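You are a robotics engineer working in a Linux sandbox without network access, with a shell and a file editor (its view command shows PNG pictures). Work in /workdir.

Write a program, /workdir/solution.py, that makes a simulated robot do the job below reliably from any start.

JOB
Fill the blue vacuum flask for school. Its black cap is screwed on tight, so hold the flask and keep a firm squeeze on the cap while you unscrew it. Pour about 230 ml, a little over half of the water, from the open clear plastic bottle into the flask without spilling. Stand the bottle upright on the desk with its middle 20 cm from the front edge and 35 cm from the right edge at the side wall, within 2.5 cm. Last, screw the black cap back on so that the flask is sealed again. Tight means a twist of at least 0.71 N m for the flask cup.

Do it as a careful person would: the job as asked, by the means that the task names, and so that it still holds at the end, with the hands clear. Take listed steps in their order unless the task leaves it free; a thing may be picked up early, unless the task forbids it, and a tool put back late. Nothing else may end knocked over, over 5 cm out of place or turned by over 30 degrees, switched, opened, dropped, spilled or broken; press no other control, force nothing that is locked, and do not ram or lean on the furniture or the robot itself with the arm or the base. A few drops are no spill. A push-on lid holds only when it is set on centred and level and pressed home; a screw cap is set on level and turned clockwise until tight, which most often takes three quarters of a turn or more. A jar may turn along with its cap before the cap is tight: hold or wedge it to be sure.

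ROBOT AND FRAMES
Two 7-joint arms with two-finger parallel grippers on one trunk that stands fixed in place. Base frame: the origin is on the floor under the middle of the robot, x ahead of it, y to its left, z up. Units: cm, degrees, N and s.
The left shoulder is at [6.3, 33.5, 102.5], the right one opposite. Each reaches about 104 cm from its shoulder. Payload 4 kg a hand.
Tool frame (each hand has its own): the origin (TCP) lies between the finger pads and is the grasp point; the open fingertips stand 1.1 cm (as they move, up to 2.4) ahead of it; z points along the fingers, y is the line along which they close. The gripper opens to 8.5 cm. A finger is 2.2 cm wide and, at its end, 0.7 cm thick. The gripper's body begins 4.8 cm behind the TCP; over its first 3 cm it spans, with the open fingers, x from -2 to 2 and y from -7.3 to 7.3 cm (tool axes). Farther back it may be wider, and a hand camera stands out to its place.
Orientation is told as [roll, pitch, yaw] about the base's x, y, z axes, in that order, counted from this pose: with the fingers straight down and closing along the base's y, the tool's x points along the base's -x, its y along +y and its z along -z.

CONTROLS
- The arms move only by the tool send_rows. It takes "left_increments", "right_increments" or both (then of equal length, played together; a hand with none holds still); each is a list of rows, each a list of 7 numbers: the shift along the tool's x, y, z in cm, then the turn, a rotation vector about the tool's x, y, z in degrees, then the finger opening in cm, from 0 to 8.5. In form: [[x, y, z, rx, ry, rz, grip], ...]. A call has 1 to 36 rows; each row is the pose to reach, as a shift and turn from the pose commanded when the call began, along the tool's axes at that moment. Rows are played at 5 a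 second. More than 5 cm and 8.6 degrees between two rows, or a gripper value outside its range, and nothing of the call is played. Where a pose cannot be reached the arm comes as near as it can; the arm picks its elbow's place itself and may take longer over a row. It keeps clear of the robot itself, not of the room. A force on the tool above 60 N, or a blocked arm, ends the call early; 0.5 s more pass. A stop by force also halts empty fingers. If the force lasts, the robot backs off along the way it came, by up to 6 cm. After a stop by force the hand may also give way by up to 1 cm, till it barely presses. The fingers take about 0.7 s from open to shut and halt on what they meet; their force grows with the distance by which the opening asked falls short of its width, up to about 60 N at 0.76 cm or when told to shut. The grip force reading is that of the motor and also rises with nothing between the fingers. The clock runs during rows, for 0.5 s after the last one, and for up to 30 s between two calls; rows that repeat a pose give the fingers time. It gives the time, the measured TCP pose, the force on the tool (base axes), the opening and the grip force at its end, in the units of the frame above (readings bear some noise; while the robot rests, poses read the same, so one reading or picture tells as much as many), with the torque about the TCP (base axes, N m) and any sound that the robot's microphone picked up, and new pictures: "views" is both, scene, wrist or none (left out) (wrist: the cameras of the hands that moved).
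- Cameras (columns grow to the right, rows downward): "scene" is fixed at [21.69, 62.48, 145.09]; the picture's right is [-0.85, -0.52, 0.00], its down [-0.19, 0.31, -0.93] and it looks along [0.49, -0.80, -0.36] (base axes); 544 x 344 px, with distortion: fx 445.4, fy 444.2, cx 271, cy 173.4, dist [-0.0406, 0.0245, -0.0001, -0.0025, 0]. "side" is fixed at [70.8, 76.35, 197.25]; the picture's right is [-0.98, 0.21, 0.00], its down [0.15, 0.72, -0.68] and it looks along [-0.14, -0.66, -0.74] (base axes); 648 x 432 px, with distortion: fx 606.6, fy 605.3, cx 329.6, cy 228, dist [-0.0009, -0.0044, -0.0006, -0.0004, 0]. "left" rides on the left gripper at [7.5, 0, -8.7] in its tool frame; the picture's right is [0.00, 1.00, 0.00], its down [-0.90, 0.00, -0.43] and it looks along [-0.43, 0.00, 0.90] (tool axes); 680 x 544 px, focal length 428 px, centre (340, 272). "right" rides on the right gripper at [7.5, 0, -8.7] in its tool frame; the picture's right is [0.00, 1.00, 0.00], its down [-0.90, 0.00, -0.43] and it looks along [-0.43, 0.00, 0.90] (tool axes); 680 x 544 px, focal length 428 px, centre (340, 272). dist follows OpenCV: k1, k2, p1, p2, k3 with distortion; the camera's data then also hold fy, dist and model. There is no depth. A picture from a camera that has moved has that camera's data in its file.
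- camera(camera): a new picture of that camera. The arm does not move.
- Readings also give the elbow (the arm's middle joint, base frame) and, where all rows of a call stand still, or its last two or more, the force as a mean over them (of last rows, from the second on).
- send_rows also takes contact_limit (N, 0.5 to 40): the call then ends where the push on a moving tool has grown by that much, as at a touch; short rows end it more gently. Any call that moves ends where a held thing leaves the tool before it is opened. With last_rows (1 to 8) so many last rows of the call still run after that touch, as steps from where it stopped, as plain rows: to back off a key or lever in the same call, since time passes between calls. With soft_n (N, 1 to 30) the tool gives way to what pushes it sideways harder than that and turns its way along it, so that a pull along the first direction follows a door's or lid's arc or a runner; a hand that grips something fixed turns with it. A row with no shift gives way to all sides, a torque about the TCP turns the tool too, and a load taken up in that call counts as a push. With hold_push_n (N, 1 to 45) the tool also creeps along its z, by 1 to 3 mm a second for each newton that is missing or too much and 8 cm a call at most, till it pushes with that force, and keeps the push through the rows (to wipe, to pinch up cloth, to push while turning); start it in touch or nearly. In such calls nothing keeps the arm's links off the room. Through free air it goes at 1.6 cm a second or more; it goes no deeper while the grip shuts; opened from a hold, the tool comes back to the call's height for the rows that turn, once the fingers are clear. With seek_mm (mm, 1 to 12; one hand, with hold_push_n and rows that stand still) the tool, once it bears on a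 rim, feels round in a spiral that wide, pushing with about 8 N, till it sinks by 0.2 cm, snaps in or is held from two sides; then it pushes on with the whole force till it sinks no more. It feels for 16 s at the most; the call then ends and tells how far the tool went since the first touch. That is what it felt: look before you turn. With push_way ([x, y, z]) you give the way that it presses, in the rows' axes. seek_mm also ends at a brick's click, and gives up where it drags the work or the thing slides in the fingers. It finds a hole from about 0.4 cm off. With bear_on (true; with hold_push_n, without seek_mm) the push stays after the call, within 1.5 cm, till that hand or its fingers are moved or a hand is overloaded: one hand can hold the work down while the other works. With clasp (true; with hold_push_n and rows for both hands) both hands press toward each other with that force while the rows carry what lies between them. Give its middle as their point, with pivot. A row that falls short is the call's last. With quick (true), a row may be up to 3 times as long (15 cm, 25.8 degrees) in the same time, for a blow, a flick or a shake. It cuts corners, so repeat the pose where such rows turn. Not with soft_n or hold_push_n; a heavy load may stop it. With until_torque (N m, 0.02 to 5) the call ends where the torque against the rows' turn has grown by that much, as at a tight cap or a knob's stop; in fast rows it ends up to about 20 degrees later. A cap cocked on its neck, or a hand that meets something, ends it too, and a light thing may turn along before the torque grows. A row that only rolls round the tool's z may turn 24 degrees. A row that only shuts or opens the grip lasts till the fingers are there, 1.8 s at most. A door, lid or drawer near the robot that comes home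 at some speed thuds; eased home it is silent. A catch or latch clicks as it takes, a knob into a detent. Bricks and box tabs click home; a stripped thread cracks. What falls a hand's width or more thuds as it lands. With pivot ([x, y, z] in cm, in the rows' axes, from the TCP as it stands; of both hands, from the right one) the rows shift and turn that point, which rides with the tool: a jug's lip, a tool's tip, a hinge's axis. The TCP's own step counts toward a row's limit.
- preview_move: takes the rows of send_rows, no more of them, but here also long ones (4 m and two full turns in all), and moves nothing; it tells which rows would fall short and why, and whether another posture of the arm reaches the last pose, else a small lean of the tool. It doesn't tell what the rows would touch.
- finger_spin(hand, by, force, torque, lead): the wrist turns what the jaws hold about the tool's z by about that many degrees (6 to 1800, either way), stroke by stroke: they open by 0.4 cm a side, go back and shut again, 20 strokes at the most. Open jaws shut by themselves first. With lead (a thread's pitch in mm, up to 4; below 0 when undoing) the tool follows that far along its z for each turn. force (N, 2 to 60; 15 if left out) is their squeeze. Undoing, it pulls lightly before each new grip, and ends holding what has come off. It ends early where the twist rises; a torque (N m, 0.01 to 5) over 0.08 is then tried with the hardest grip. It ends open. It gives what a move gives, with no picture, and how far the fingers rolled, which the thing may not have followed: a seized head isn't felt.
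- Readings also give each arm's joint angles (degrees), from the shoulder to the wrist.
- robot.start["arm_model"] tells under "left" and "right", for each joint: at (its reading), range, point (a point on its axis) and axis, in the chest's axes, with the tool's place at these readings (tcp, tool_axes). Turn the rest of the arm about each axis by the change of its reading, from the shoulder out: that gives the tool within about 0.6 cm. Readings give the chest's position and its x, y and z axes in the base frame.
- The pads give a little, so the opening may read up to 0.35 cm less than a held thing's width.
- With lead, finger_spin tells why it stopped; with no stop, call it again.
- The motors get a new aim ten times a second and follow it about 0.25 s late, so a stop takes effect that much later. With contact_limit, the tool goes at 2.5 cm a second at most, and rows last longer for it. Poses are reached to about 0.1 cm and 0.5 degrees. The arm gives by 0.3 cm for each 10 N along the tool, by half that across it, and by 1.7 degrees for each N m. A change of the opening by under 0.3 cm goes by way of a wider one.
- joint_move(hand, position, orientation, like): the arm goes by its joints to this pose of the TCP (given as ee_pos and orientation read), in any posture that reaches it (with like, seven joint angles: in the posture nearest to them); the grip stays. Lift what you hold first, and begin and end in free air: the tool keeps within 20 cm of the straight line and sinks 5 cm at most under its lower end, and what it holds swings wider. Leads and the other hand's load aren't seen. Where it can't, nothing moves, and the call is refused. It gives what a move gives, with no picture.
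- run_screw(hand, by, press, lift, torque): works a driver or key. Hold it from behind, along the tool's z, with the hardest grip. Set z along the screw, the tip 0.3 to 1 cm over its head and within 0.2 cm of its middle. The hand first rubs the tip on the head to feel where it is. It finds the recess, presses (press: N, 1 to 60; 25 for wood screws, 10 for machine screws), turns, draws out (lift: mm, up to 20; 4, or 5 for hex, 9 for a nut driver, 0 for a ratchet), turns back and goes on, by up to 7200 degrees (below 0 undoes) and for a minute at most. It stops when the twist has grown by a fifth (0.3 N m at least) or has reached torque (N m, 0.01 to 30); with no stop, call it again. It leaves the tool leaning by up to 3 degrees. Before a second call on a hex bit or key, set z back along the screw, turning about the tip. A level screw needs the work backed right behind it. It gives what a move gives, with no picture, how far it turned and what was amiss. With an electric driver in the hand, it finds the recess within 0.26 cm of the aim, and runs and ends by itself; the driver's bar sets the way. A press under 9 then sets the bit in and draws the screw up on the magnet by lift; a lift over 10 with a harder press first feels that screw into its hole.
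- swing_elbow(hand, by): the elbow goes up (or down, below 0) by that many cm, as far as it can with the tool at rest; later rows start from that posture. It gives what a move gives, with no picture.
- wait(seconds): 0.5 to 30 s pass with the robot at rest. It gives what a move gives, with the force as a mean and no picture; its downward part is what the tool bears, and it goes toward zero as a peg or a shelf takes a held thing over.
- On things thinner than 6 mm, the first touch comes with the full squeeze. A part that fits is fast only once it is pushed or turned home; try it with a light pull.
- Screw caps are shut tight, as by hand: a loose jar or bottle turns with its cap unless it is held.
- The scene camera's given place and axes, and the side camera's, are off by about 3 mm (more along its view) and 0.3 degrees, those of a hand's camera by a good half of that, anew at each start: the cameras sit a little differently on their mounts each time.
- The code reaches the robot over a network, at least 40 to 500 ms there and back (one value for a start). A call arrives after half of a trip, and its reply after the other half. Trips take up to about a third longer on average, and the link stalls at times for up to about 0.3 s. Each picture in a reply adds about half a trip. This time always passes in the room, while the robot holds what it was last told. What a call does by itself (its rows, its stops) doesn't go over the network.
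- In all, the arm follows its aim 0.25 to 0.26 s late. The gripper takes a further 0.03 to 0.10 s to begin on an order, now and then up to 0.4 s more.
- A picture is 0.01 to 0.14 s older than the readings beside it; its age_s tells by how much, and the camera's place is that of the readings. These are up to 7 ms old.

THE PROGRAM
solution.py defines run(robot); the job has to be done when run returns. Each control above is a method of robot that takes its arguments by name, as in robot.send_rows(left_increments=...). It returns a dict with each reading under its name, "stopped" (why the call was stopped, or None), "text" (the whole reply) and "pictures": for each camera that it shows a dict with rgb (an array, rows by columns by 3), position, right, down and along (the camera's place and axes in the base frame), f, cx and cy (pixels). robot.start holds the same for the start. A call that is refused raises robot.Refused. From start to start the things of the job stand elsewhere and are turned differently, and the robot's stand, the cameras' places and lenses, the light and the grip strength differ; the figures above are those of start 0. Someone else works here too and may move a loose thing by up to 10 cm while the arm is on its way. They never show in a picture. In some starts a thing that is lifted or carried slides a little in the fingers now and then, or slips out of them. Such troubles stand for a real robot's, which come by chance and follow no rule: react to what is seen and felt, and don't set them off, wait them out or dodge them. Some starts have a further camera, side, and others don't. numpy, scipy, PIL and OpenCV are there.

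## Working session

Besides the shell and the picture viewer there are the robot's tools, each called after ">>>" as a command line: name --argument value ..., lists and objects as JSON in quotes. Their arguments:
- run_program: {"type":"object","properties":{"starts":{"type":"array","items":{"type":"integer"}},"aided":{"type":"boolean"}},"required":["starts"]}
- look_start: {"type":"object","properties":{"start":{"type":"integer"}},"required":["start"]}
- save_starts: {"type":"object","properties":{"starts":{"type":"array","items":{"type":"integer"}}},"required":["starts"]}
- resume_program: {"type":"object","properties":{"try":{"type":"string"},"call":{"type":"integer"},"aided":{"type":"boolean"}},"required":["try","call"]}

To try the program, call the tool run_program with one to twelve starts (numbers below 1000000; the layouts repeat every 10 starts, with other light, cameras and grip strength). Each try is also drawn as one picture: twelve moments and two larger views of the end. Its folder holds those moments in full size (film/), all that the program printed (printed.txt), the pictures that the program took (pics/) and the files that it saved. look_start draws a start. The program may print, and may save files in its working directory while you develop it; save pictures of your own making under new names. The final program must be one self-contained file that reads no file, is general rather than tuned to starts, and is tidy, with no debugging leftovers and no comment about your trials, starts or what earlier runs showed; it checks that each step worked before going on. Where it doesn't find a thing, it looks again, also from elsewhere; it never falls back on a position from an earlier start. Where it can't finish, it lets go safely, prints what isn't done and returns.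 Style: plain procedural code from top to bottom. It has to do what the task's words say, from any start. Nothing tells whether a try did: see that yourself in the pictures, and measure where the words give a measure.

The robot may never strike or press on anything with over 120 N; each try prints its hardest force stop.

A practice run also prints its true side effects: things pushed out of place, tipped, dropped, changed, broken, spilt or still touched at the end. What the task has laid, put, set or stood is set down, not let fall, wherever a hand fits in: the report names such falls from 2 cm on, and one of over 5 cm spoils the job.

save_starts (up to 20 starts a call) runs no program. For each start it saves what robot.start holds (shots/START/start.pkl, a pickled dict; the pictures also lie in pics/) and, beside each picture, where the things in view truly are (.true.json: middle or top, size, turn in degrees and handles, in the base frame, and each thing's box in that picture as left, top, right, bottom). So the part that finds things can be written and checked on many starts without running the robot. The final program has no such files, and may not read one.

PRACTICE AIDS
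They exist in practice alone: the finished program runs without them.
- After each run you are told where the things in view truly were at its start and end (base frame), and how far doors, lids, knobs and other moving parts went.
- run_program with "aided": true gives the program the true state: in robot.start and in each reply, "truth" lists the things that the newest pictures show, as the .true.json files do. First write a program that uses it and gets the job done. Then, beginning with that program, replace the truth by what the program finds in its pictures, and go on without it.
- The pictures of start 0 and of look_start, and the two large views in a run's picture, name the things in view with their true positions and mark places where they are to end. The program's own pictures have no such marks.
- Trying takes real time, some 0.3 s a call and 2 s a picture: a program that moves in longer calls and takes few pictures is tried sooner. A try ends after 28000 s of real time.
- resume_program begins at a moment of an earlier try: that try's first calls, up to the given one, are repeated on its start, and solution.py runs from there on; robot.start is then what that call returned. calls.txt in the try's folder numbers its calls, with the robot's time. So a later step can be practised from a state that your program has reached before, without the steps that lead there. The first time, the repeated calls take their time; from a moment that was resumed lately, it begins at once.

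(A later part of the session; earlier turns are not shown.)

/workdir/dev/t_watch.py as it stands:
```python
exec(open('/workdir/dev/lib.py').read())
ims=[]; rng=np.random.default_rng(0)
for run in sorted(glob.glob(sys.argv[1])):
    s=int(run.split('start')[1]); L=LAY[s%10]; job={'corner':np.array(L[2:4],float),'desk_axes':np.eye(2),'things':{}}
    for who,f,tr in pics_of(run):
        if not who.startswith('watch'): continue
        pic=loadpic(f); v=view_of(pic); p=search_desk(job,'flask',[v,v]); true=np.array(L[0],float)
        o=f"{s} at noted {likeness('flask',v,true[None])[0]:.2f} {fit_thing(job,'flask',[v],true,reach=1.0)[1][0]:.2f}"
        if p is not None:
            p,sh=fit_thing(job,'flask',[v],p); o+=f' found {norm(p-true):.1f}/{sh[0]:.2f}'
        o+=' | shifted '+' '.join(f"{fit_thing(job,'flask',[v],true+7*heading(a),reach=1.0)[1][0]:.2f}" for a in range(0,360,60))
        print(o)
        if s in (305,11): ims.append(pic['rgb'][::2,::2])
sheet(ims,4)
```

```bash
cd /workdir && cat src/f_job.py
```

```text
# ---------------------------------------------------------------- the steps

def find_things(job, views):
    """Notes where the things stand and whether the cap is on; gives the names of those that are needed but not found."""
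    job['things'], missing = {}, []
    for name in ('mug', 'lid', 'flask', 'bottle', 'cap'):
        if name == 'cap' and (missing or job['cap_on']):
            break
        place = search_desk(job, name, views)
        if place is not None and name == 'cap':
            job['cap_lie'] = lie_of_cap(views, place)
        if place is not None and name in GRIP_WIDTH:
            place, shares = fit_thing(job, name, views, place)
            place = place if (shares > 0.5).any() else None
        if place is not None:
            job['things'][name] = place
        elif name in GRIP_WIDTH:
            missing.append(name)
        if place is not None and name == 'flask':
            job['cap_on'] = not mean_seen(np.array([likeness('neck', view, place[None])[0] for view in views]), 0, 0.1) > 0.65
    return missing


def survey(job):
    """Looks over the desk with both hands, from more places if need be, and notes where everything is."""
    first = {'left': [(43, 9, 0, 44), (42, 50, -4, 44)], 'right': [(43, -9, 0, 44)]}
    further = {'left': [(50, 46, 15, 48), (36, 20, 0, 55), (52, 12, 0, 42)], 'right': [(50, -28, -8, 48), (36, -20, 0, 55), (52, -4, 0, 42)]}
    views, missing = [look(job, hand) for hand in SIDE], ['desk']
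    for stations in (first, further):
        for hand in SIDE:
            for x, y, yaw, pitch in stations[hand]:
                move(job, hand, [pose_at([x, y], TRAVEL_Z + 7, yaw, pitch)], cm=4.5)
                views.append(look(job, hand))
            move(job, hand, [rest_pose(hand)], cm=4.5)
        desk = None if 'goal' in job else find_desk(views)
        if desk is not None:
            job['corner'], job['desk_axes'] = desk
            job['goal'] = from_desk(job, GOAL_FROM_FRONT, GOAL_FROM_RIGHT)
        if 'goal' in job:
            missing = find_things(job, views)
        if not missing:
            return
    raise Setback('not found: ' + ', '.join(missing))


def recheck(job, hand, name, views):
    """Takes one more picture and corrects the thing's place; fails if it is not about where it was."""
    views.append(look(job, hand))
    place = job['things'][name]
    if name == 'bottle' and len(views) > 1:
        found = find_ring(views[-1], at_height(place, RING_HEIGHT))
    else:
        found, shares = fit_thing(job, name, views, place, reach=1.5)
        found = None if shares[-1] < 0.4 else found
    if found is None or norm(found[:2] - place) > 2.0:
        raise Setback(f'the {name} is no longer where it was')
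    job['things'][name] = found[:2]


def watch_flask(job, hand):
    """Fails if the idle hand's camera shows the flask at another place than the noted one."""
    view = look(job, hand)
    place = search_desk(job, 'flask', [view, view])
    if place is not None:
        place, shares = fit_thing(job, 'flask', [view], place)
        if shares[0] > 0.7 and norm(place - job['things']['flask']) > 2.0:
            raise Setback('the flask is no longer where it was')


def approach(job, hand, name, poses_for, way, posture, **options):
    """Brings the open fingers round a thing, looking at it again on the way."""
    views = []
    swing(job, hand, poses_for(job['things'][name], way)[0], posture)
    recheck(job, hand, name, views)
    entry, near, _ = poses_for(job['things'][name], way)
    job['exit'][hand] = [entry]
    move(job, hand, [near], **options)
    recheck(job, hand, name, views)
    entry, near, grasp = poses_for(job['things'][name], way)
    move(job, hand, [near])
    job['exit'][hand] = [near, entry]
    move(job, hand, [grasp], cm=1.5, **options)
    return views


def hold_flask(job, way):
    holder = OTHER[way['hand']]
    approach(job, holder, 'flask', hold_poses, way, way['hold_posture'])
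    grip(job, holder, 'flask')
    place, axes = tool_now(job, holder)
    job['things']['flask'] = job['things']['flask'] - axes[:2, 1] * ((job['things']['flask'] - place[:2]) @ axes[:2, 1])


def regrip(job, hand, pose):
    """Lets go of the cap, swings round it to the pose and grips it again."""
    now = job['pose'][hand]
    poses = [now, *between(now, pose, 1.0, 8.2), pose, pose]
    stopped = play(job, hand, poses, [OPEN] * (len(poses) - 1) + [SHUT])
    if stopped or not holds(job, hand, 'cap'):
        raise Setback('the fingers did not close on the cap')


def take(job, hand, name, way_back):
    """Notes that the hand carries a thing from now on, and the way to a place where it can stand."""
    job['load'][hand], job['way_back'][hand] = name, way_back
    job['exit'].pop(hand, None)


def way_to_spot(spot, way):
    down = spot_pose(spot, way)
    return [changed(down, z=CAP_CARRY_Z), down]


def open_flask(job):
    """Holds the flask, unscrews the cap stroke by stroke and stands it on the desk."""
    way = plan(job, 'unscrew the cap', plan_cap)
    hand = way['hand']
    hold_flask(job, way)
    entry, near, grasp = cap_poses(job['things']['flask'], way)
    swing(job, hand, entry, way['posture'])
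    move(job, hand, [near])
    job['exit'][hand] = [near, entry]
    move(job, hand, [grasp], cm=1.5)
    job['exit'][hand] = [grasp, near, entry]
    turned = 0
    while True:
        regrip(job, hand, changed(grasp, yaw=grasp[3] - way['stroke']))
        rise = THREAD_PITCH * way['stroke'] / 360 if turned < 400 else 0
        grasp = shifted(grasp, rise * UP)
        if play(job, hand, between(job['pose'][hand], grasp, 1.0, 7.0 if turned else 4.0)):
            raise Setback('the cap does not turn')
        turned += way['stroke']
        if turned > 250 and feel(job, hand, [shifted(grasp, 0.6 * UP)], 0.6)[2] > -2.5:
            if feel(job, hand, [shifted(grasp, 1.5 * UP)], 0.5)[2] > -4:
                break
        if turned > 1000:
            raise Setback('the cap does not come off')
        if turned > 250:
            play(job, hand, [grasp])
    print(f'The cap is off after {turned:.0f} degrees.')
    take(job, hand, 'cap', way_to_spot(way['spot'], way))
    move(job, hand, [changed(grasp, z=CAP_CARRY_Z)], cm=1.2)
    set_down(job, hand, way_to_spot(way['spot'], way))


def mouth_in_hand(job, hand, view):
    """Where the bottle's mouth is from the TCP, in the load's axes, as the hand's view shows its ring."""
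    axes, tcp = load_axes(job['pose'][hand]), tool_now(job, hand)[0]
    squeezed = reading(job, hand, 'finger_gap') / (2 * BOTTLE_RADIUS)
    ring = find_ring(view, tcp + (RING_HEIGHT - BOTTLE_GRIP_HEIGHT) * axes[:, 2], RING_RADIUS * squeezed)
    if ring is None:
        raise Setback('the bottle does not sit in the hand as it should')
    return (ring - tcp) @ axes + (BOTTLE_HEIGHT - RING_HEIGHT) * UP


def tilt_bottle(job, way, tilt, step):
    """Tilts the bottle about its lip, by so many degrees a row."""
    hand = way['hand']
    start = abs(job['pose'][hand][5])
    tilts = np.linspace(start, tilt, int(abs(tilt - start) / step) + 2)[1:]
    stopped = play(job, hand, [pour_pose(job['things']['flask'], way, angle, job['mouth']) for angle in tilts])
    if stopped:
        raise Setback(f'the {hand} hand was stopped: {stopped}')


def aim_lip(job, way):
    """Looks at the bottle's ring and the flask's rim, and brings the lip over the opening."""
    hand, flask = way['hand'], job['things']['flask']
    view = look(job, hand)
    neck, share = fit_edges('neck', [view], at_height(flask), reach=0.8)
    if not share[0] > 0.3 or norm(neck[:2] - flask) > 1.2:
        raise Setback('the flask is no longer where it was')
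    job['things']['flask'], job['mouth'] = neck[:2], mouth_in_hand(job, hand, view)
    move(job, hand, [pour_pose(neck[:2], way, READY_TILT, job['mouth'])], cm=1)


def tilt_that_keeps(weight):
    return BRIM_TILT + (BRIM_WEIGHT - weight) / WEIGHT_PER_DEGREE


def pour(job, way):
    """Tilts the bottle over the flask till its loss of weight is the water asked for, and rights it again."""
    hand = way['hand']
    job['mouth'] = mouth_in_hand(job, hand, look(job, hand))
    try:
        tilt_bottle(job, way, READY_TILT, 6)
        weight = weigh(job, hand, 15)
        full = weight + job['poured'] / ML_PER_NEWTON
        tilt = tilt_that_keeps(full - POUR_ML / ML_PER_NEWTON) - 1.3
        for _ in range(3):
            aim_lip(job, way)
            tilt_bottle(job, way, min(tilt_that_keeps(weight) - 1.5, tilt), 3)
            tilt_bottle(job, way, tilt, 0.3)
            for _ in range(8):
                job['poured'] = (full - weigh(job, hand, 2.4)) * ML_PER_NEWTON
                missing = POUR_ML - job['poured'] - RUN_ON_ML
                if missing < 0 or tilt >= MOST_TILT:
                    break
                tilt = min(tilt + np.clip(missing / 45, 0.25, 2.0), MOST_TILT)
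                tilt_bottle(job, way, tilt, 0.4)
            tilt_bottle(job, way, READY_TILT, 5)
            weight = weigh(job, hand, 10)
            job['poured'] = (full - weight) * ML_PER_NEWTON
            if job['poured'] > POUR_ML - POUR_SHORTFALL:
                print(f'{job["poured"]:.0f} ml are in the flask.')
                return
        raise Setback('too little water has come out')
    finally:
        tilt_bottle(job, way, 0, 7)


def move_bottle(job):
    """Takes the bottle, pours if that is still to do, and stands it at the goal."""
    pouring = job['poured'] <= POUR_ML - POUR_SHORTFALL
    way = plan(job, 'handle the bottle', plan_bottle, pouring)
    hand = way['hand']
    recheck(job, hand, 'bottle', approach(job, hand, 'bottle', bottle_poses, way, way['posture']))
    move(job, hand, [bottle_poses(job['things']['bottle'], way)[2]], cm=1)
    grip(job, hand, 'bottle')
    take(job, hand, 'bottle', [job['pose'][hand]])
    if pouring:
        watch_flask(job, OTHER[hand])
        carry(job, hand, carry_poses(job['pose'][hand], pour_pose(job['things']['flask'], way, 0), way['lift_in'], way['bow_in']))
        pour(job, way)
    entry, _, stand = goal_poses(job['goal'], way)
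    carry(job, hand, carry_poses(job['pose'][hand], stand, way['lift_out'], way['bow_out'])[:-1])
    set_down(job, hand, [stand])
    job['exit'][hand][1] = entry


def right_cap(job):
    """Picks up a cap that has fallen or is in the way and puts it at a free place, turned towards upright."""
    way = plan(job, 'pick up the cap', plan_righting)
    hand = way['hand']
    approach(job, hand, 'cap', pick_poses, way, way['posture'], contact_limit=8)
    grip(job, hand, 'cap')
    take(job, hand, 'cap', [job['pose'][hand]])
    entry, _, put = put_poses(way)
    carry(job, hand, carry_poses(job['pose'][hand], put, way['lift'], way['bow'])[:-1])
    set_down(job, hand, [put])
    job['exit'][hand][1] = entry


def seat_cap(job, hand, home):
    """Slips the cap over the neck, shifting it towards wherever it bears on the rim; gives the pose that did it."""
    hover = shifted(home, (FLASK_RIM - CAP_SEAT + 0.6) * UP)
    for _ in range(9):
        move(job, hand, [hover], cm=1.0)
        hover_aim = shifted(hover, 0.6 * (hover[:2] - tool_now(job, hand)[0][:2]))
        force = feel(job, hand, [hover_aim, shifted(hover_aim, -1.35 * UP)], 0.45)
        if force[2] < 2.0:
            lower(job, hand, home[2] - 0.6)
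            force = reading(job, hand, 'force')
        if not holds(job, hand, 'cap'):
            raise Setback('the cap has left the hand')
        if job['pose'][hand][2] < home[2] + 1.2:
            return job['pose'][hand]
        torque, depth = reading(job, hand, 'torque'), CAP_GRIP_HEIGHT / 100
        bearing = np.array([-torque[1] - depth * force[0], torque[0] - depth * force[1]])
        move(job, hand, [changed(job['pose'][hand], z=hover[2])], cm=1.0)
        hover = shifted(hover, 0.22 * unit(bearing))
    raise Setback('the cap does not slip over the neck')


def screw_tight(job, hand, start, stroke):
    """Turns the cap clockwise under a light push, stroke by stroke, till the twist shows that it is tight."""
    turned, snug, twist = 0, False, 0.0
    while turned < 1000:
        pressed = shifted(start, -0.2 * UP)
        end = changed(shifted(pressed, -THREAD_PITCH * stroke / 360 * UP), yaw=start[3] - stroke)
        if not snug:
            snug = bool(play(job, hand, [pressed, *between(pressed, end, 1.0, 4.0)], until_torque=0.4))
        firm_steps = 0
        while snug and job['pose'][hand][3] > end[3] + 3:
            now = job['pose'][hand]
            play(job, hand, [changed(now, yaw=now[3] - 2.0)] * 2)
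            twist = reading(job, hand, 'torque')[2]
            firm_steps += twist >= LEAST_SEAL_TORQUE
            if twist >= SEAL_TORQUE or firm_steps > 8:
                return turned + start[3] - now[3], twist
        turned += stroke
        regrip(job, hand, start)
    raise Setback('the cap does not get tight')


def fetch_cap(job, way, over):
    """Takes the cap from the desk to the pose over the flask; gives how far its middle lies from the TCP."""
    hand, down = way['hand'], spot_pose(job['things']['cap'], way)
    move(job, hand, [changed(backed(down, 5), z=CAP_CARRY_Z), backed(down)])
    recheck(job, hand, 'cap', [])
    down = spot_pose(job['things']['cap'], way)
    move(job, hand, [backed(down), down], cm=1.5)
    job['exit'][hand] = [backed(down), changed(backed(down), z=TRAVEL_Z)]
    grip(job, hand, 'cap')
    take(job, hand, 'cap', way_to_spot(job['things']['cap'], way))
    move(job, hand, [changed(down, z=CAP_CARRY_Z), over], cm=2.5, deg=6)
    view, expected = look(job, hand), tool_now(job, hand)[0] - CAP_GRIP_HEIGHT * UP
    foot, share = fit_edges('cap', [view], expected, reach=1.0, free=3)
    if not share[0] > 0.35 or norm(foot - expected) > 0.9:
        raise Setback('the cap has slid in the fingers')
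    return (fit_edges('cap', [view], expected, reach=0.6)[0] - expected)[:2]


def seal_flask(job):
    """Holds the flask, fetches the cap, sets it on level and screws it tight."""
    way = plan(job, 'screw the cap on', plan_cap)
    hand = way['hand']
    hold_flask(job, way)
    entry, near, grasp = cap_poses(job['things']['flask'], way)
    swing(job, hand, entry, way['posture'])
    over = changed(grasp, z=CAP_CARRY_Z)
    move(job, hand, [over])
    neck, share = fit_edges('neck', [look(job, hand)], at_height(job['things']['flask']), reach=0.8)
    if not share[0] > 0.3:
        raise Setback('the neck of the flask is not where it should be')
    grasp = seat_cap(job, hand, cap_poses(neck[:2] - fetch_cap(job, way, over), way)[2])
    del job['load'][hand]
    job['exit'][hand] = [grasp, near, entry]
    turned, twist = screw_tight(job, hand, grasp, way['stroke'])
    if turned < LEAST_SEAL_TURN:
        raise Setback('the cap got tight too soon to be on straight')
    job['sealed'] = True
    print(f'The cap is tight after {turned:.0f} degrees, with {twist:.2f} N m.')


def still_to_do(job):
    """What is left, as (words, step) pairs in their order."""
    dry = job['poured'] <= POUR_ML - POUR_SHORTFALL
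    placed = 'bottle' in job['things'] and norm(job['things']['bottle'] - job['goal']) < GOAL_TOLERANCE
    sealed = job['sealed'] and job['cap_on']
    fallen = 'cap' in job['things'] and job['cap_lie'][1] != UPRIGHT
    steps = [(job['cap_on'] and not sealed, 'unscrew the cap', open_flask), (dry, 'pour the water', move_bottle),
             (not placed, 'stand the bottle at its place', move_bottle), (fallen, 'stand the cap up', right_cap),
             (not sealed, 'screw the cap on', seal_flask)]
    return [(words, step) for needed, words, step in steps if needed]


def do_step(job, step):
    """Does a step; where there is no free way to do it, moves the cap to make room."""
    try:
        step(job)
    except Stuck:
        if step is right_cap or 'cap' not in job['things']:
            raise
        right_cap(job)


def run(robot):
    job = {'robot': robot, 'reading': robot.start, 'arms': read_arms(robot.start), 'dice': np.random.default_rng(0),
           'worker': 'left', 'grip': dict.fromkeys(SIDE, OPEN), 'exit': {}, 'load': {}, 'way_back': {},
           'things': {}, 'free_depth': DESK_FREE_DEPTH, 'cap_on': True, 'cap_lie': (0, UPRIGHT), 'poured': 0.0, 'sealed': False}
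    job['aim'] = {hand: tool_now(job, hand) for hand in SIDE}
    job['pose'] = {hand: pose_of(*job['aim'][hand]) for hand in SIDE}
    for attempt in range(MOST_ROUNDS):
        try:
            if attempt == 0:
                swing_elbow_high(job, WALL_HAND, job['pose'][WALL_HAND])
            clear_hands(job)
            survey(job)
            steps = still_to_do(job)
            if not steps:
                print('The job is done.')
                return
            do_step(job, steps[0][1])
        except Setback as setback:
            print(f'Setback: {setback}.')
        except Stuck as reason:
            print(f'Giving up: {reason}.')
            break
    try:
        clear_hands(job)
    except Setback as setback:
        print(f'The hands are not clear: {setback}.')
    print('Not done: ' + (', '.join(words for words, _ in still_to_do(job)) or 'the last look') + '.')
```

```bash
cd /workdir && cat src/e_see.py && cat dev/trace.py && cat dev/sum.sh && cat t_watch.py
```

```text
# ---------------------------------------------------------------- seeing

def view_of(picture):
    """A hand camera's picture as colour maps, blank where the fingers are."""
    red, green, blue = np.moveaxis(cv2.GaussianBlur(picture['rgb'].astype(np.float32), (0, 0), 0.7), -1, 0)
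    fingers = cv2.fillConvexPoly(np.zeros(red.shape, np.uint8), FINGER_AREA, 1)
    blank = np.where(fingers | fingers[:, ::-1], np.nan, 0).astype(np.float32)
    return {'at': np.array(picture['position']), 'axes': np.array([picture['right'], picture['down'], picture['along']]),
            'f': picture['f'], 'centre': np.array([picture['cx'], picture['cy']]) - 0.5,
            'blue': (blue - red) / (blue + red + 20) + blank,
            'yellow': (np.minimum(red, 1.3 * green) - blue) / (red + blue + 20) + blank,
            'cream': (green - blue) / (green + blue + 20) + blank,
            'dark': -np.log(np.maximum(np.maximum(red, green), blue) + 12) + blank}


def project(view, points):
    local = (points - view['at']) @ view['axes'].T
    return view['centre'] + view['f'] * local[..., :2] / np.maximum(local[..., 2:], 0.5)


def sample(image, pixels):
    return map_coordinates(image, [pixels[..., 1], pixels[..., 0]], order=1, cval=np.nan)


def mean_seen(values, axis, least=0.5):
    """The mean of what is in view, or NaN where less than that share is."""
    seen = np.isfinite(values)
    return np.where(seen.mean(axis) >= least, np.nansum(values, axis) / np.maximum(seen.sum(axis), 1), np.nan)


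def circle(height, radius, count=24):
    return np.column_stack([radius * heading(np.arange(count) * 360 / count), np.full(count, height)])


def line_scores(views, starts, ends, across, widths):
    """For each view, the median brightness change across lines on the desk top, between offsets on either side."""
    points = at_height(starts[:, None] + (ends - starts)[:, None] * np.linspace(0, 1, 60)[:, None])
    step = np.pad(across, ((0, 0), (0, 1)))[:, None]
    scores = []
    for view in views:
        change = sum(weight * sample(view['dark'], project(view, points + offset * step)) for offset, weight in widths)
        change = np.sort(change, -1)
        seen = np.isfinite(change).sum(-1)
        scores.append(np.where(seen >= 12, change[np.arange(len(change)), seen // 2], np.nan))
    return np.array(scores)


def find_desk(views):
    """The desk's front right corner and its axes, or None."""
    depth, angle = (grid.ravel() for grid in np.meshgrid(np.arange(36, 72, 0.2), np.arange(-10, 10.1, 0.25)))
    inward, along = heading(angle), heading(angle + 90)
    middle = inward * depth[:, None]
    steps = line_scores(views, middle - 45 * along, middle + 65 * along, inward,
                        [(-0.25, 0.5), (-0.7, 0.5), (0.25, -0.5), (0.7, -0.5)])
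    front = np.argmax(np.nansum(np.clip(steps, -0.4, 0.4), 0))
    inward, along, middle = inward[front], along[front], middle[front]
    corners = middle + np.arange(-80, -36, 0.1)[:, None] * along
    seams = line_scores(views, corners + inward, corners + 30 * inward, np.tile(along, (len(corners), 1)),
                        [(0.0, 1.0), (0.9, -0.5), (-0.9, -0.5)])
    seam = np.nansum(np.abs(seams), 0)
    if np.nansum(steps[:, front]) < 0.3 or seam.max() < 5 * np.median(seam[seam > 0]):
        return None
    return corners[np.argmax(seam)] - SEAM_WIDTH * along, np.array([inward, along])


def likeness(name, view, places):
    """How much each place on the desk looks like the thing, from about 0 to 1."""
    def look(image, offsets):
        return sample(image, project(view, at_height(places)[:, None] + offsets))

    def contrast(image, inside, outside):
        return mean_seen(look(image, inside), -1) - mean_seen(look(image, outside), -1, 0.3)

    def beyond_usual(colour, span):
        return np.clip((view[colour] - np.nanmedian(view[colour])) / span, -0.3, 1)

    def blue_stripe(radius, heights):
        facing = at_height(radius * unit(view['at'][:2] - places), -DESK_Z)[:, None]
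        stripe = facing + np.concatenate([circle(height, 0.9, 3) for height in heights])
        return mean_seen(look(np.clip((view['blue'] - 0.18) / 0.1, 0, 1), stripe), -1)

    if name == 'flask':
        return blue_stripe(3.0, (1.5, 5, 9, 13, 17)) - 0.3 * np.nan_to_num(blue_stripe(4.8, (0,)))
    if name == 'neck':
        return blue_stripe(2.5, (21.5, 22.5, 23.5))
    if name == 'mug':
        return contrast(beyond_usual('cream', 0.05), np.concatenate([circle(9.0, 3.3, 12), circle(3.0, 3.0, 12)]), circle(5.0, 8.5))
    if name == 'cap':
        inside = np.concatenate([circle(3.3, 2.6, 8), circle(3.3, 1.2, 4)])
        dark = np.clip(beyond_usual('dark', 0.6), 0, 1)
        return mean_seen(look(dark, inside), -1) - 1.3 * mean_seen(look(dark, circle(3.0, 7.0)), -1, 0.3)
    yellow = beyond_usual('yellow', 0.22)
    if name == 'lid':
        return contrast(yellow, circle(1.0, 0.8, 8), circle(1.0, 2.8, 8))
    ring = look(np.maximum(yellow, cv2.dilate(np.nan_to_num(yellow), np.ones((5, 5)))), circle(RING_HEIGHT, 1.45, 12))
    around = look(np.maximum(yellow, 0), np.concatenate([circle(RING_HEIGHT, 2.8, 12), circle(RING_HEIGHT, 0.3, 6)]))
    return mean_seen(ring, -1) - 1.5 * mean_seen(around, -1)


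def search_desk(job, name, views):
    """Where on the free part of the desk the views agree best on a thing, or None."""
    step = 0.5 if name in ('bottle', 'lid') else 1.0
    places = from_desk(job, *np.meshgrid(np.arange(1, DESK_FREE_DEPTH + 3, step), np.arange(2, DESK_WIDTH, step))).reshape(-1, 2)
    if name == 'cap':
        places = places[np.min([norm(places - job['things'][other]) for other in ('flask', 'mug') if other in job['things']], 0) > 6]
    votes = np.array([likeness(name, view, places) for view in views])
    mean = np.nansum(votes, 0) / np.maximum(np.isfinite(votes).sum(0), 2)
    score = (mean + np.sort(np.nan_to_num(votes), 0)[-2]) / 2
    return places[np.argmax(score)] if score.max() > (0.5 if name == 'cap' else 0.33) else None


def silhouette(view, outline, foot, axes, count=150):
    """Points along the edge of a round, convex thing as the view shows it, and the edge's outward normals."""
    points = foot + np.concatenate([circle(height, radius, 72) for height, radius in outline]) @ axes.T
    pixels = project(view, points)
    hull = cv2.convexHull(pixels.astype(np.float32), returnPoints=False)[:, 0]
    hull = np.append(hull, hull[0])
    sides = np.diff(pixels[hull], axis=0)
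    lengths = np.concatenate([[0], np.cumsum(norm(sides))])
    stations = (np.arange(count) + 0.5) * lengths[-1] / count
    edge = np.column_stack([np.interp(stations, lengths, points[hull, k]) for k in range(3)])
    return edge, unit(sides[np.searchsorted(lengths, stations) - 1])[:, ::-1] * [1, -1]


def edge_misses(view, name, foot, axes, reach):
    """For points on a thing's expected edge: how a shift of the thing moves them across the edge, how far off the
    edge seen within reach is (both in cm at the thing), and how clear it is (0 to 1)."""
    slopes, misses, clearness = [], [], []
    for outline, colour, sign in EDGES[name]:
        points, normals = silhouette(view, outline, foot, axes)
        pixels = project(view, points)
        keep = np.isfinite(sample(view[colour], pixels))
        if name == 'flask':
            cover = project(view, silhouette(view, CAP_OUTLINE, foot + (CAP_SEAT - 0.6) * UP, axes)[0]).astype(np.float32)
            keep &= [cv2.pointPolygonTest(cover, tuple(pixel), True) < -3 for pixel in pixels]
        points, normals, pixels = points[keep], normals[keep], pixels[keep]
        scale = view['f'] / np.maximum((points - view['at']) @ view['axes'][2], 1)
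        offsets = np.maximum(reach * scale, 3)[:, None] * np.linspace(-1, 1, 61)
        line = pixels[:, None] + offsets[..., None] * normals[:, None]
        steps = sum(sample(view[colour], line - d * normals[:, None]) - sample(view[colour], line + d * normals[:, None])
                    for d in (0.8, 1.8)) / 2
        steps = np.nan_to_num(steps * sign if sign else np.abs(steps))
        best = np.argmax(steps * (1 - 0.5 * np.linspace(-1, 1, 61) ** 2), -1)[:, None]
        moved = np.stack([project(view, points + 0.01 * e) - pixels for e in np.eye(3)], -1) / 0.01
        slopes.append((normals[..., None] * moved).sum(1) / scale[:, None])
        misses.append(np.take_along_axis(offsets, best, 1)[:, 0] / scale)
        clearness.append(np.clip(np.take_along_axis(steps, best, 1)[:, 0] / CLEAR_STEP[colour] - 0.5, 0, 1))
    return np.concatenate(slopes), np.concatenate(misses), np.concatenate(clearness)


def fit_edges(name, views, foot, axes=np.eye(3), reach=2.0, free=2, slack=0.004):
    """Shifts a thing (on the level, or in all 3 ways) till its outline lies on the edges in the views.
    Gives its foot and, for each view, the share of its outline that was found there."""
    foot = np.array(foot, float)
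    for width in reach * np.array([1, 1, 0.6, 0.35, 0.2, 0.15]):
        slopes, misses, clearness = (np.concatenate(part) for part in zip(*(edge_misses(view, name, foot, axes, width) for view in views)))
        slopes, shift = slopes[:, :free], np.zeros(free)
        for spread in (1, 0.5, 0.25, 0.15, 0.15):
            weight = clearness / (1 + ((misses - slopes @ shift) / max(spread * width, 0.04)) ** 2) ** 2
            shift = np.linalg.solve((slopes.T * weight) @ slopes + 0.05 * np.eye(free), (slopes.T * weight) @ misses)
        foot[:free] += shift
    shares = []
    for view in views:
        _, misses, clearness = edge_misses(view, name, foot, axes, 0.5)
        close = np.abs(misses) < 0.1 + slack * norm(foot - view['at'])
        shares.append(np.mean(clearness * close) if len(misses) > 20 else np.nan)
    return foot, np.array(shares)


def fit_thing(job, name, views, place, **options):
    """The place on the desk where a thing's outline fits the views, and the share of it that each view shows there."""
    if name != 'cap':
        foot, shares = fit_edges(name, views, at_height(place), **options)
        return foot[:2], shares
    middle, axes = cap_frame(place, *job['cap_lie'])
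    foot, shares = fit_edges(name, views, middle - axes[:, 2] * CAP_HEIGHT / 2, axes, **options)
    return (foot + axes[:, 2] * CAP_HEIGHT / 2)[:2], shares


def lie_of_cap(views, place):
    """The yaw and lean with which the cap's outline fits the single views best."""
    def match(lie):
        return np.nansum([fit_thing({'cap_lie': lie}, 'cap', [view], place, slack=0)[1] for view in views])

    rough, _ = max(((yaw, ON_ITS_SIDE) for yaw in range(0, 180, 12)), key=match)
    lying = [(rough + end + turn, ON_ITS_SIDE) for end in (0, 180) for turn in range(-12, 13, 3)]
    return max([(0, UPRIGHT), (0, UPSIDE_DOWN), *lying], key=match)


def find_ring(view, expected, radius=RING_RADIUS):
    """The middle of the bottle's ring from its place and width in a close view; None if it is not near the expected point."""
    yellow = np.nan_to_num(view['yellow'] - np.nanmedian(view['yellow'])) > 0.22
    _, labels, boxes, _ = cv2.connectedComponentsWithStats(yellow.astype(np.uint8))
    rings = []
    for label in 1 + np.flatnonzero(boxes[1:, cv2.CC_STAT_WIDTH] > 40):
        rows, columns = np.nonzero(labels == label)
        width = np.ptp(columns) + 1
        ends = np.array([[columns.min() - 0.5, rows[columns < columns.min() + 0.03 * width].mean()],
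                         [columns.max() + 0.5, rows[columns > columns.max() - 0.03 * width].mean()]])
        rays = unit(np.column_stack([(ends - view['centre']) / view['f'], np.ones(2)]) @ view['axes'])
        if 0.09 < len(rows) / width ** 2 < 0.3:
            rings.append(view['at'] + unit(rays.sum(0)) * 2 * radius / norm(rays[0] - rays[1]))
    return min((ring for ring in rings if norm(ring - expected) < 2.8), key=lambda ring: norm(ring - expected), default=None)




# ======== development trace ========
import time as _time, builtins as _b
np.set_printoptions(precision=2, suppress=True, linewidth=200)
_log = open('trace.txt', 'w'); _T = {}; _t0 = _time.time(); _n = [0]
def _w(*a): _b.print(*a, file=_log, flush=True)
def print(*a): _b.print(*a); _w('##', *a)
def _fmt(v): return np.round(np.array(v, float), 2).tolist()
class _R:
    def __init__(s, r): s._r = r; s.start = r.start; s.Refused = r.Refused
    def __getattr__(s, name):
        def call(**k):
            import sys
            fr = sys._getframe(1); who = []
            while fr and len(who) < 4:
                who.append(fr.f_code.co_name); fr = fr.f_back
            _n[0] += 1
            r = getattr(s._r, name)(**k)
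            h = k.get('hand') or k.get('camera') or ('left' if 'left_increments' in k else 'right' if 'right_increments' in k else _T.get('h', 'right')); _T['h'] = h
            o = f"[{_n[0]}] {_time.time()-_t0:.0f}s {'<'.join(who[1:])} {h[0].upper()}"
            if name == 'camera':
                o += ' PIC ' + ' '.join(f"{t['name'].split()[-1]}{t['centre']}y{t['yaw']:.0f}t{t['tilt']}" for t in r.get('truth') or [] if t['name'] in ('vacuum flask', 'water bottle', 'flask cup'))
            else:
                o += f" t={r['t']} p={r[h+'_ee_pos']} F={r.get(h+'_mean force', r[h+'_force'])} T={r[h+'_torque']} g={r[h+'_finger_gap']}/{r[h+'_finger_force']:.0f}"
                if name == 'joint_move': o += f" q={np.round(r[h+'_joint angles'])} like={np.round(k['like'])}"
                elif name == 'send_rows' and len(k[h+'_increments']) > 8: o += f" q={np.round(r[h+'_joint angles'])}"
                ex = [l for l in r['text'].split('\n') if l and not l.startswith(('left_', 'right_', 'chest', 't:', 'left joints', 'right joints'))]
                if ex: o += ' ' + str(ex)
            _w(o); return r
        return call
_fit, _plan, _survey, _run = fit_edges, plan, survey, run
def fit_edges(name, views, foot, *a, **k):
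    r = _fit(name, views, foot, *a, **k)
    if k.get('slack') != 0: _w('   fit', name, _fmt(foot), '->', _fmt(r[0]), _fmt(r[1]))
    return r
_ring = find_ring
def find_ring(view, expected, *a):
    r = _ring(view, expected, *a); _w('   ring', _fmt(expected), '->', None if r is None else _fmt(r - expected)); return r
def plan(job, what, *a):
    t = _time.time(); w = _plan(job, what, *a)
    _w('   PLAN', what, f'{_time.time()-t:.0f}s', ' '.join(f"{k}={np.round(v, 1) if k != 'hand' else v}" for k, v in w.items() if k not in ('other', 'pose', 'joints', 'posture', 'hold_posture'))); return w
def survey(job):
    _survey(job); _w('   SURVEY', job['cap_on'], job['cap_lie'], _fmt(job['goal']), {k: _fmt(v) for k, v in job['things'].items()})
def run(robot):
    _run(_R(robot)); _b.print('real', round(_time.time() - _t0))
#!/bin/bash
for r in $@; do echo ${r#runs/} $(grep -h "set_fingers<grip<move_bottle" $r/trace.txt | sed 's/.*g=//' | cut -c1-7) W: $(grep -h " pour<move_bottle<do_step . t=" $r/trace.txt | sed 's/.*F=\[[^,]*, [^,]*, -\([0-9.]*\)\].*/\1/') seat$(grep -c "feel<seat_cap" $r/trace.txt) $(grep -ho "heard: [a-z, ]*\|leant[^']*\|hardest press[^']*" $r/trace.txt | sort | uniq -c | head -3); donecat: t_watch.py: No such file or directory
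```

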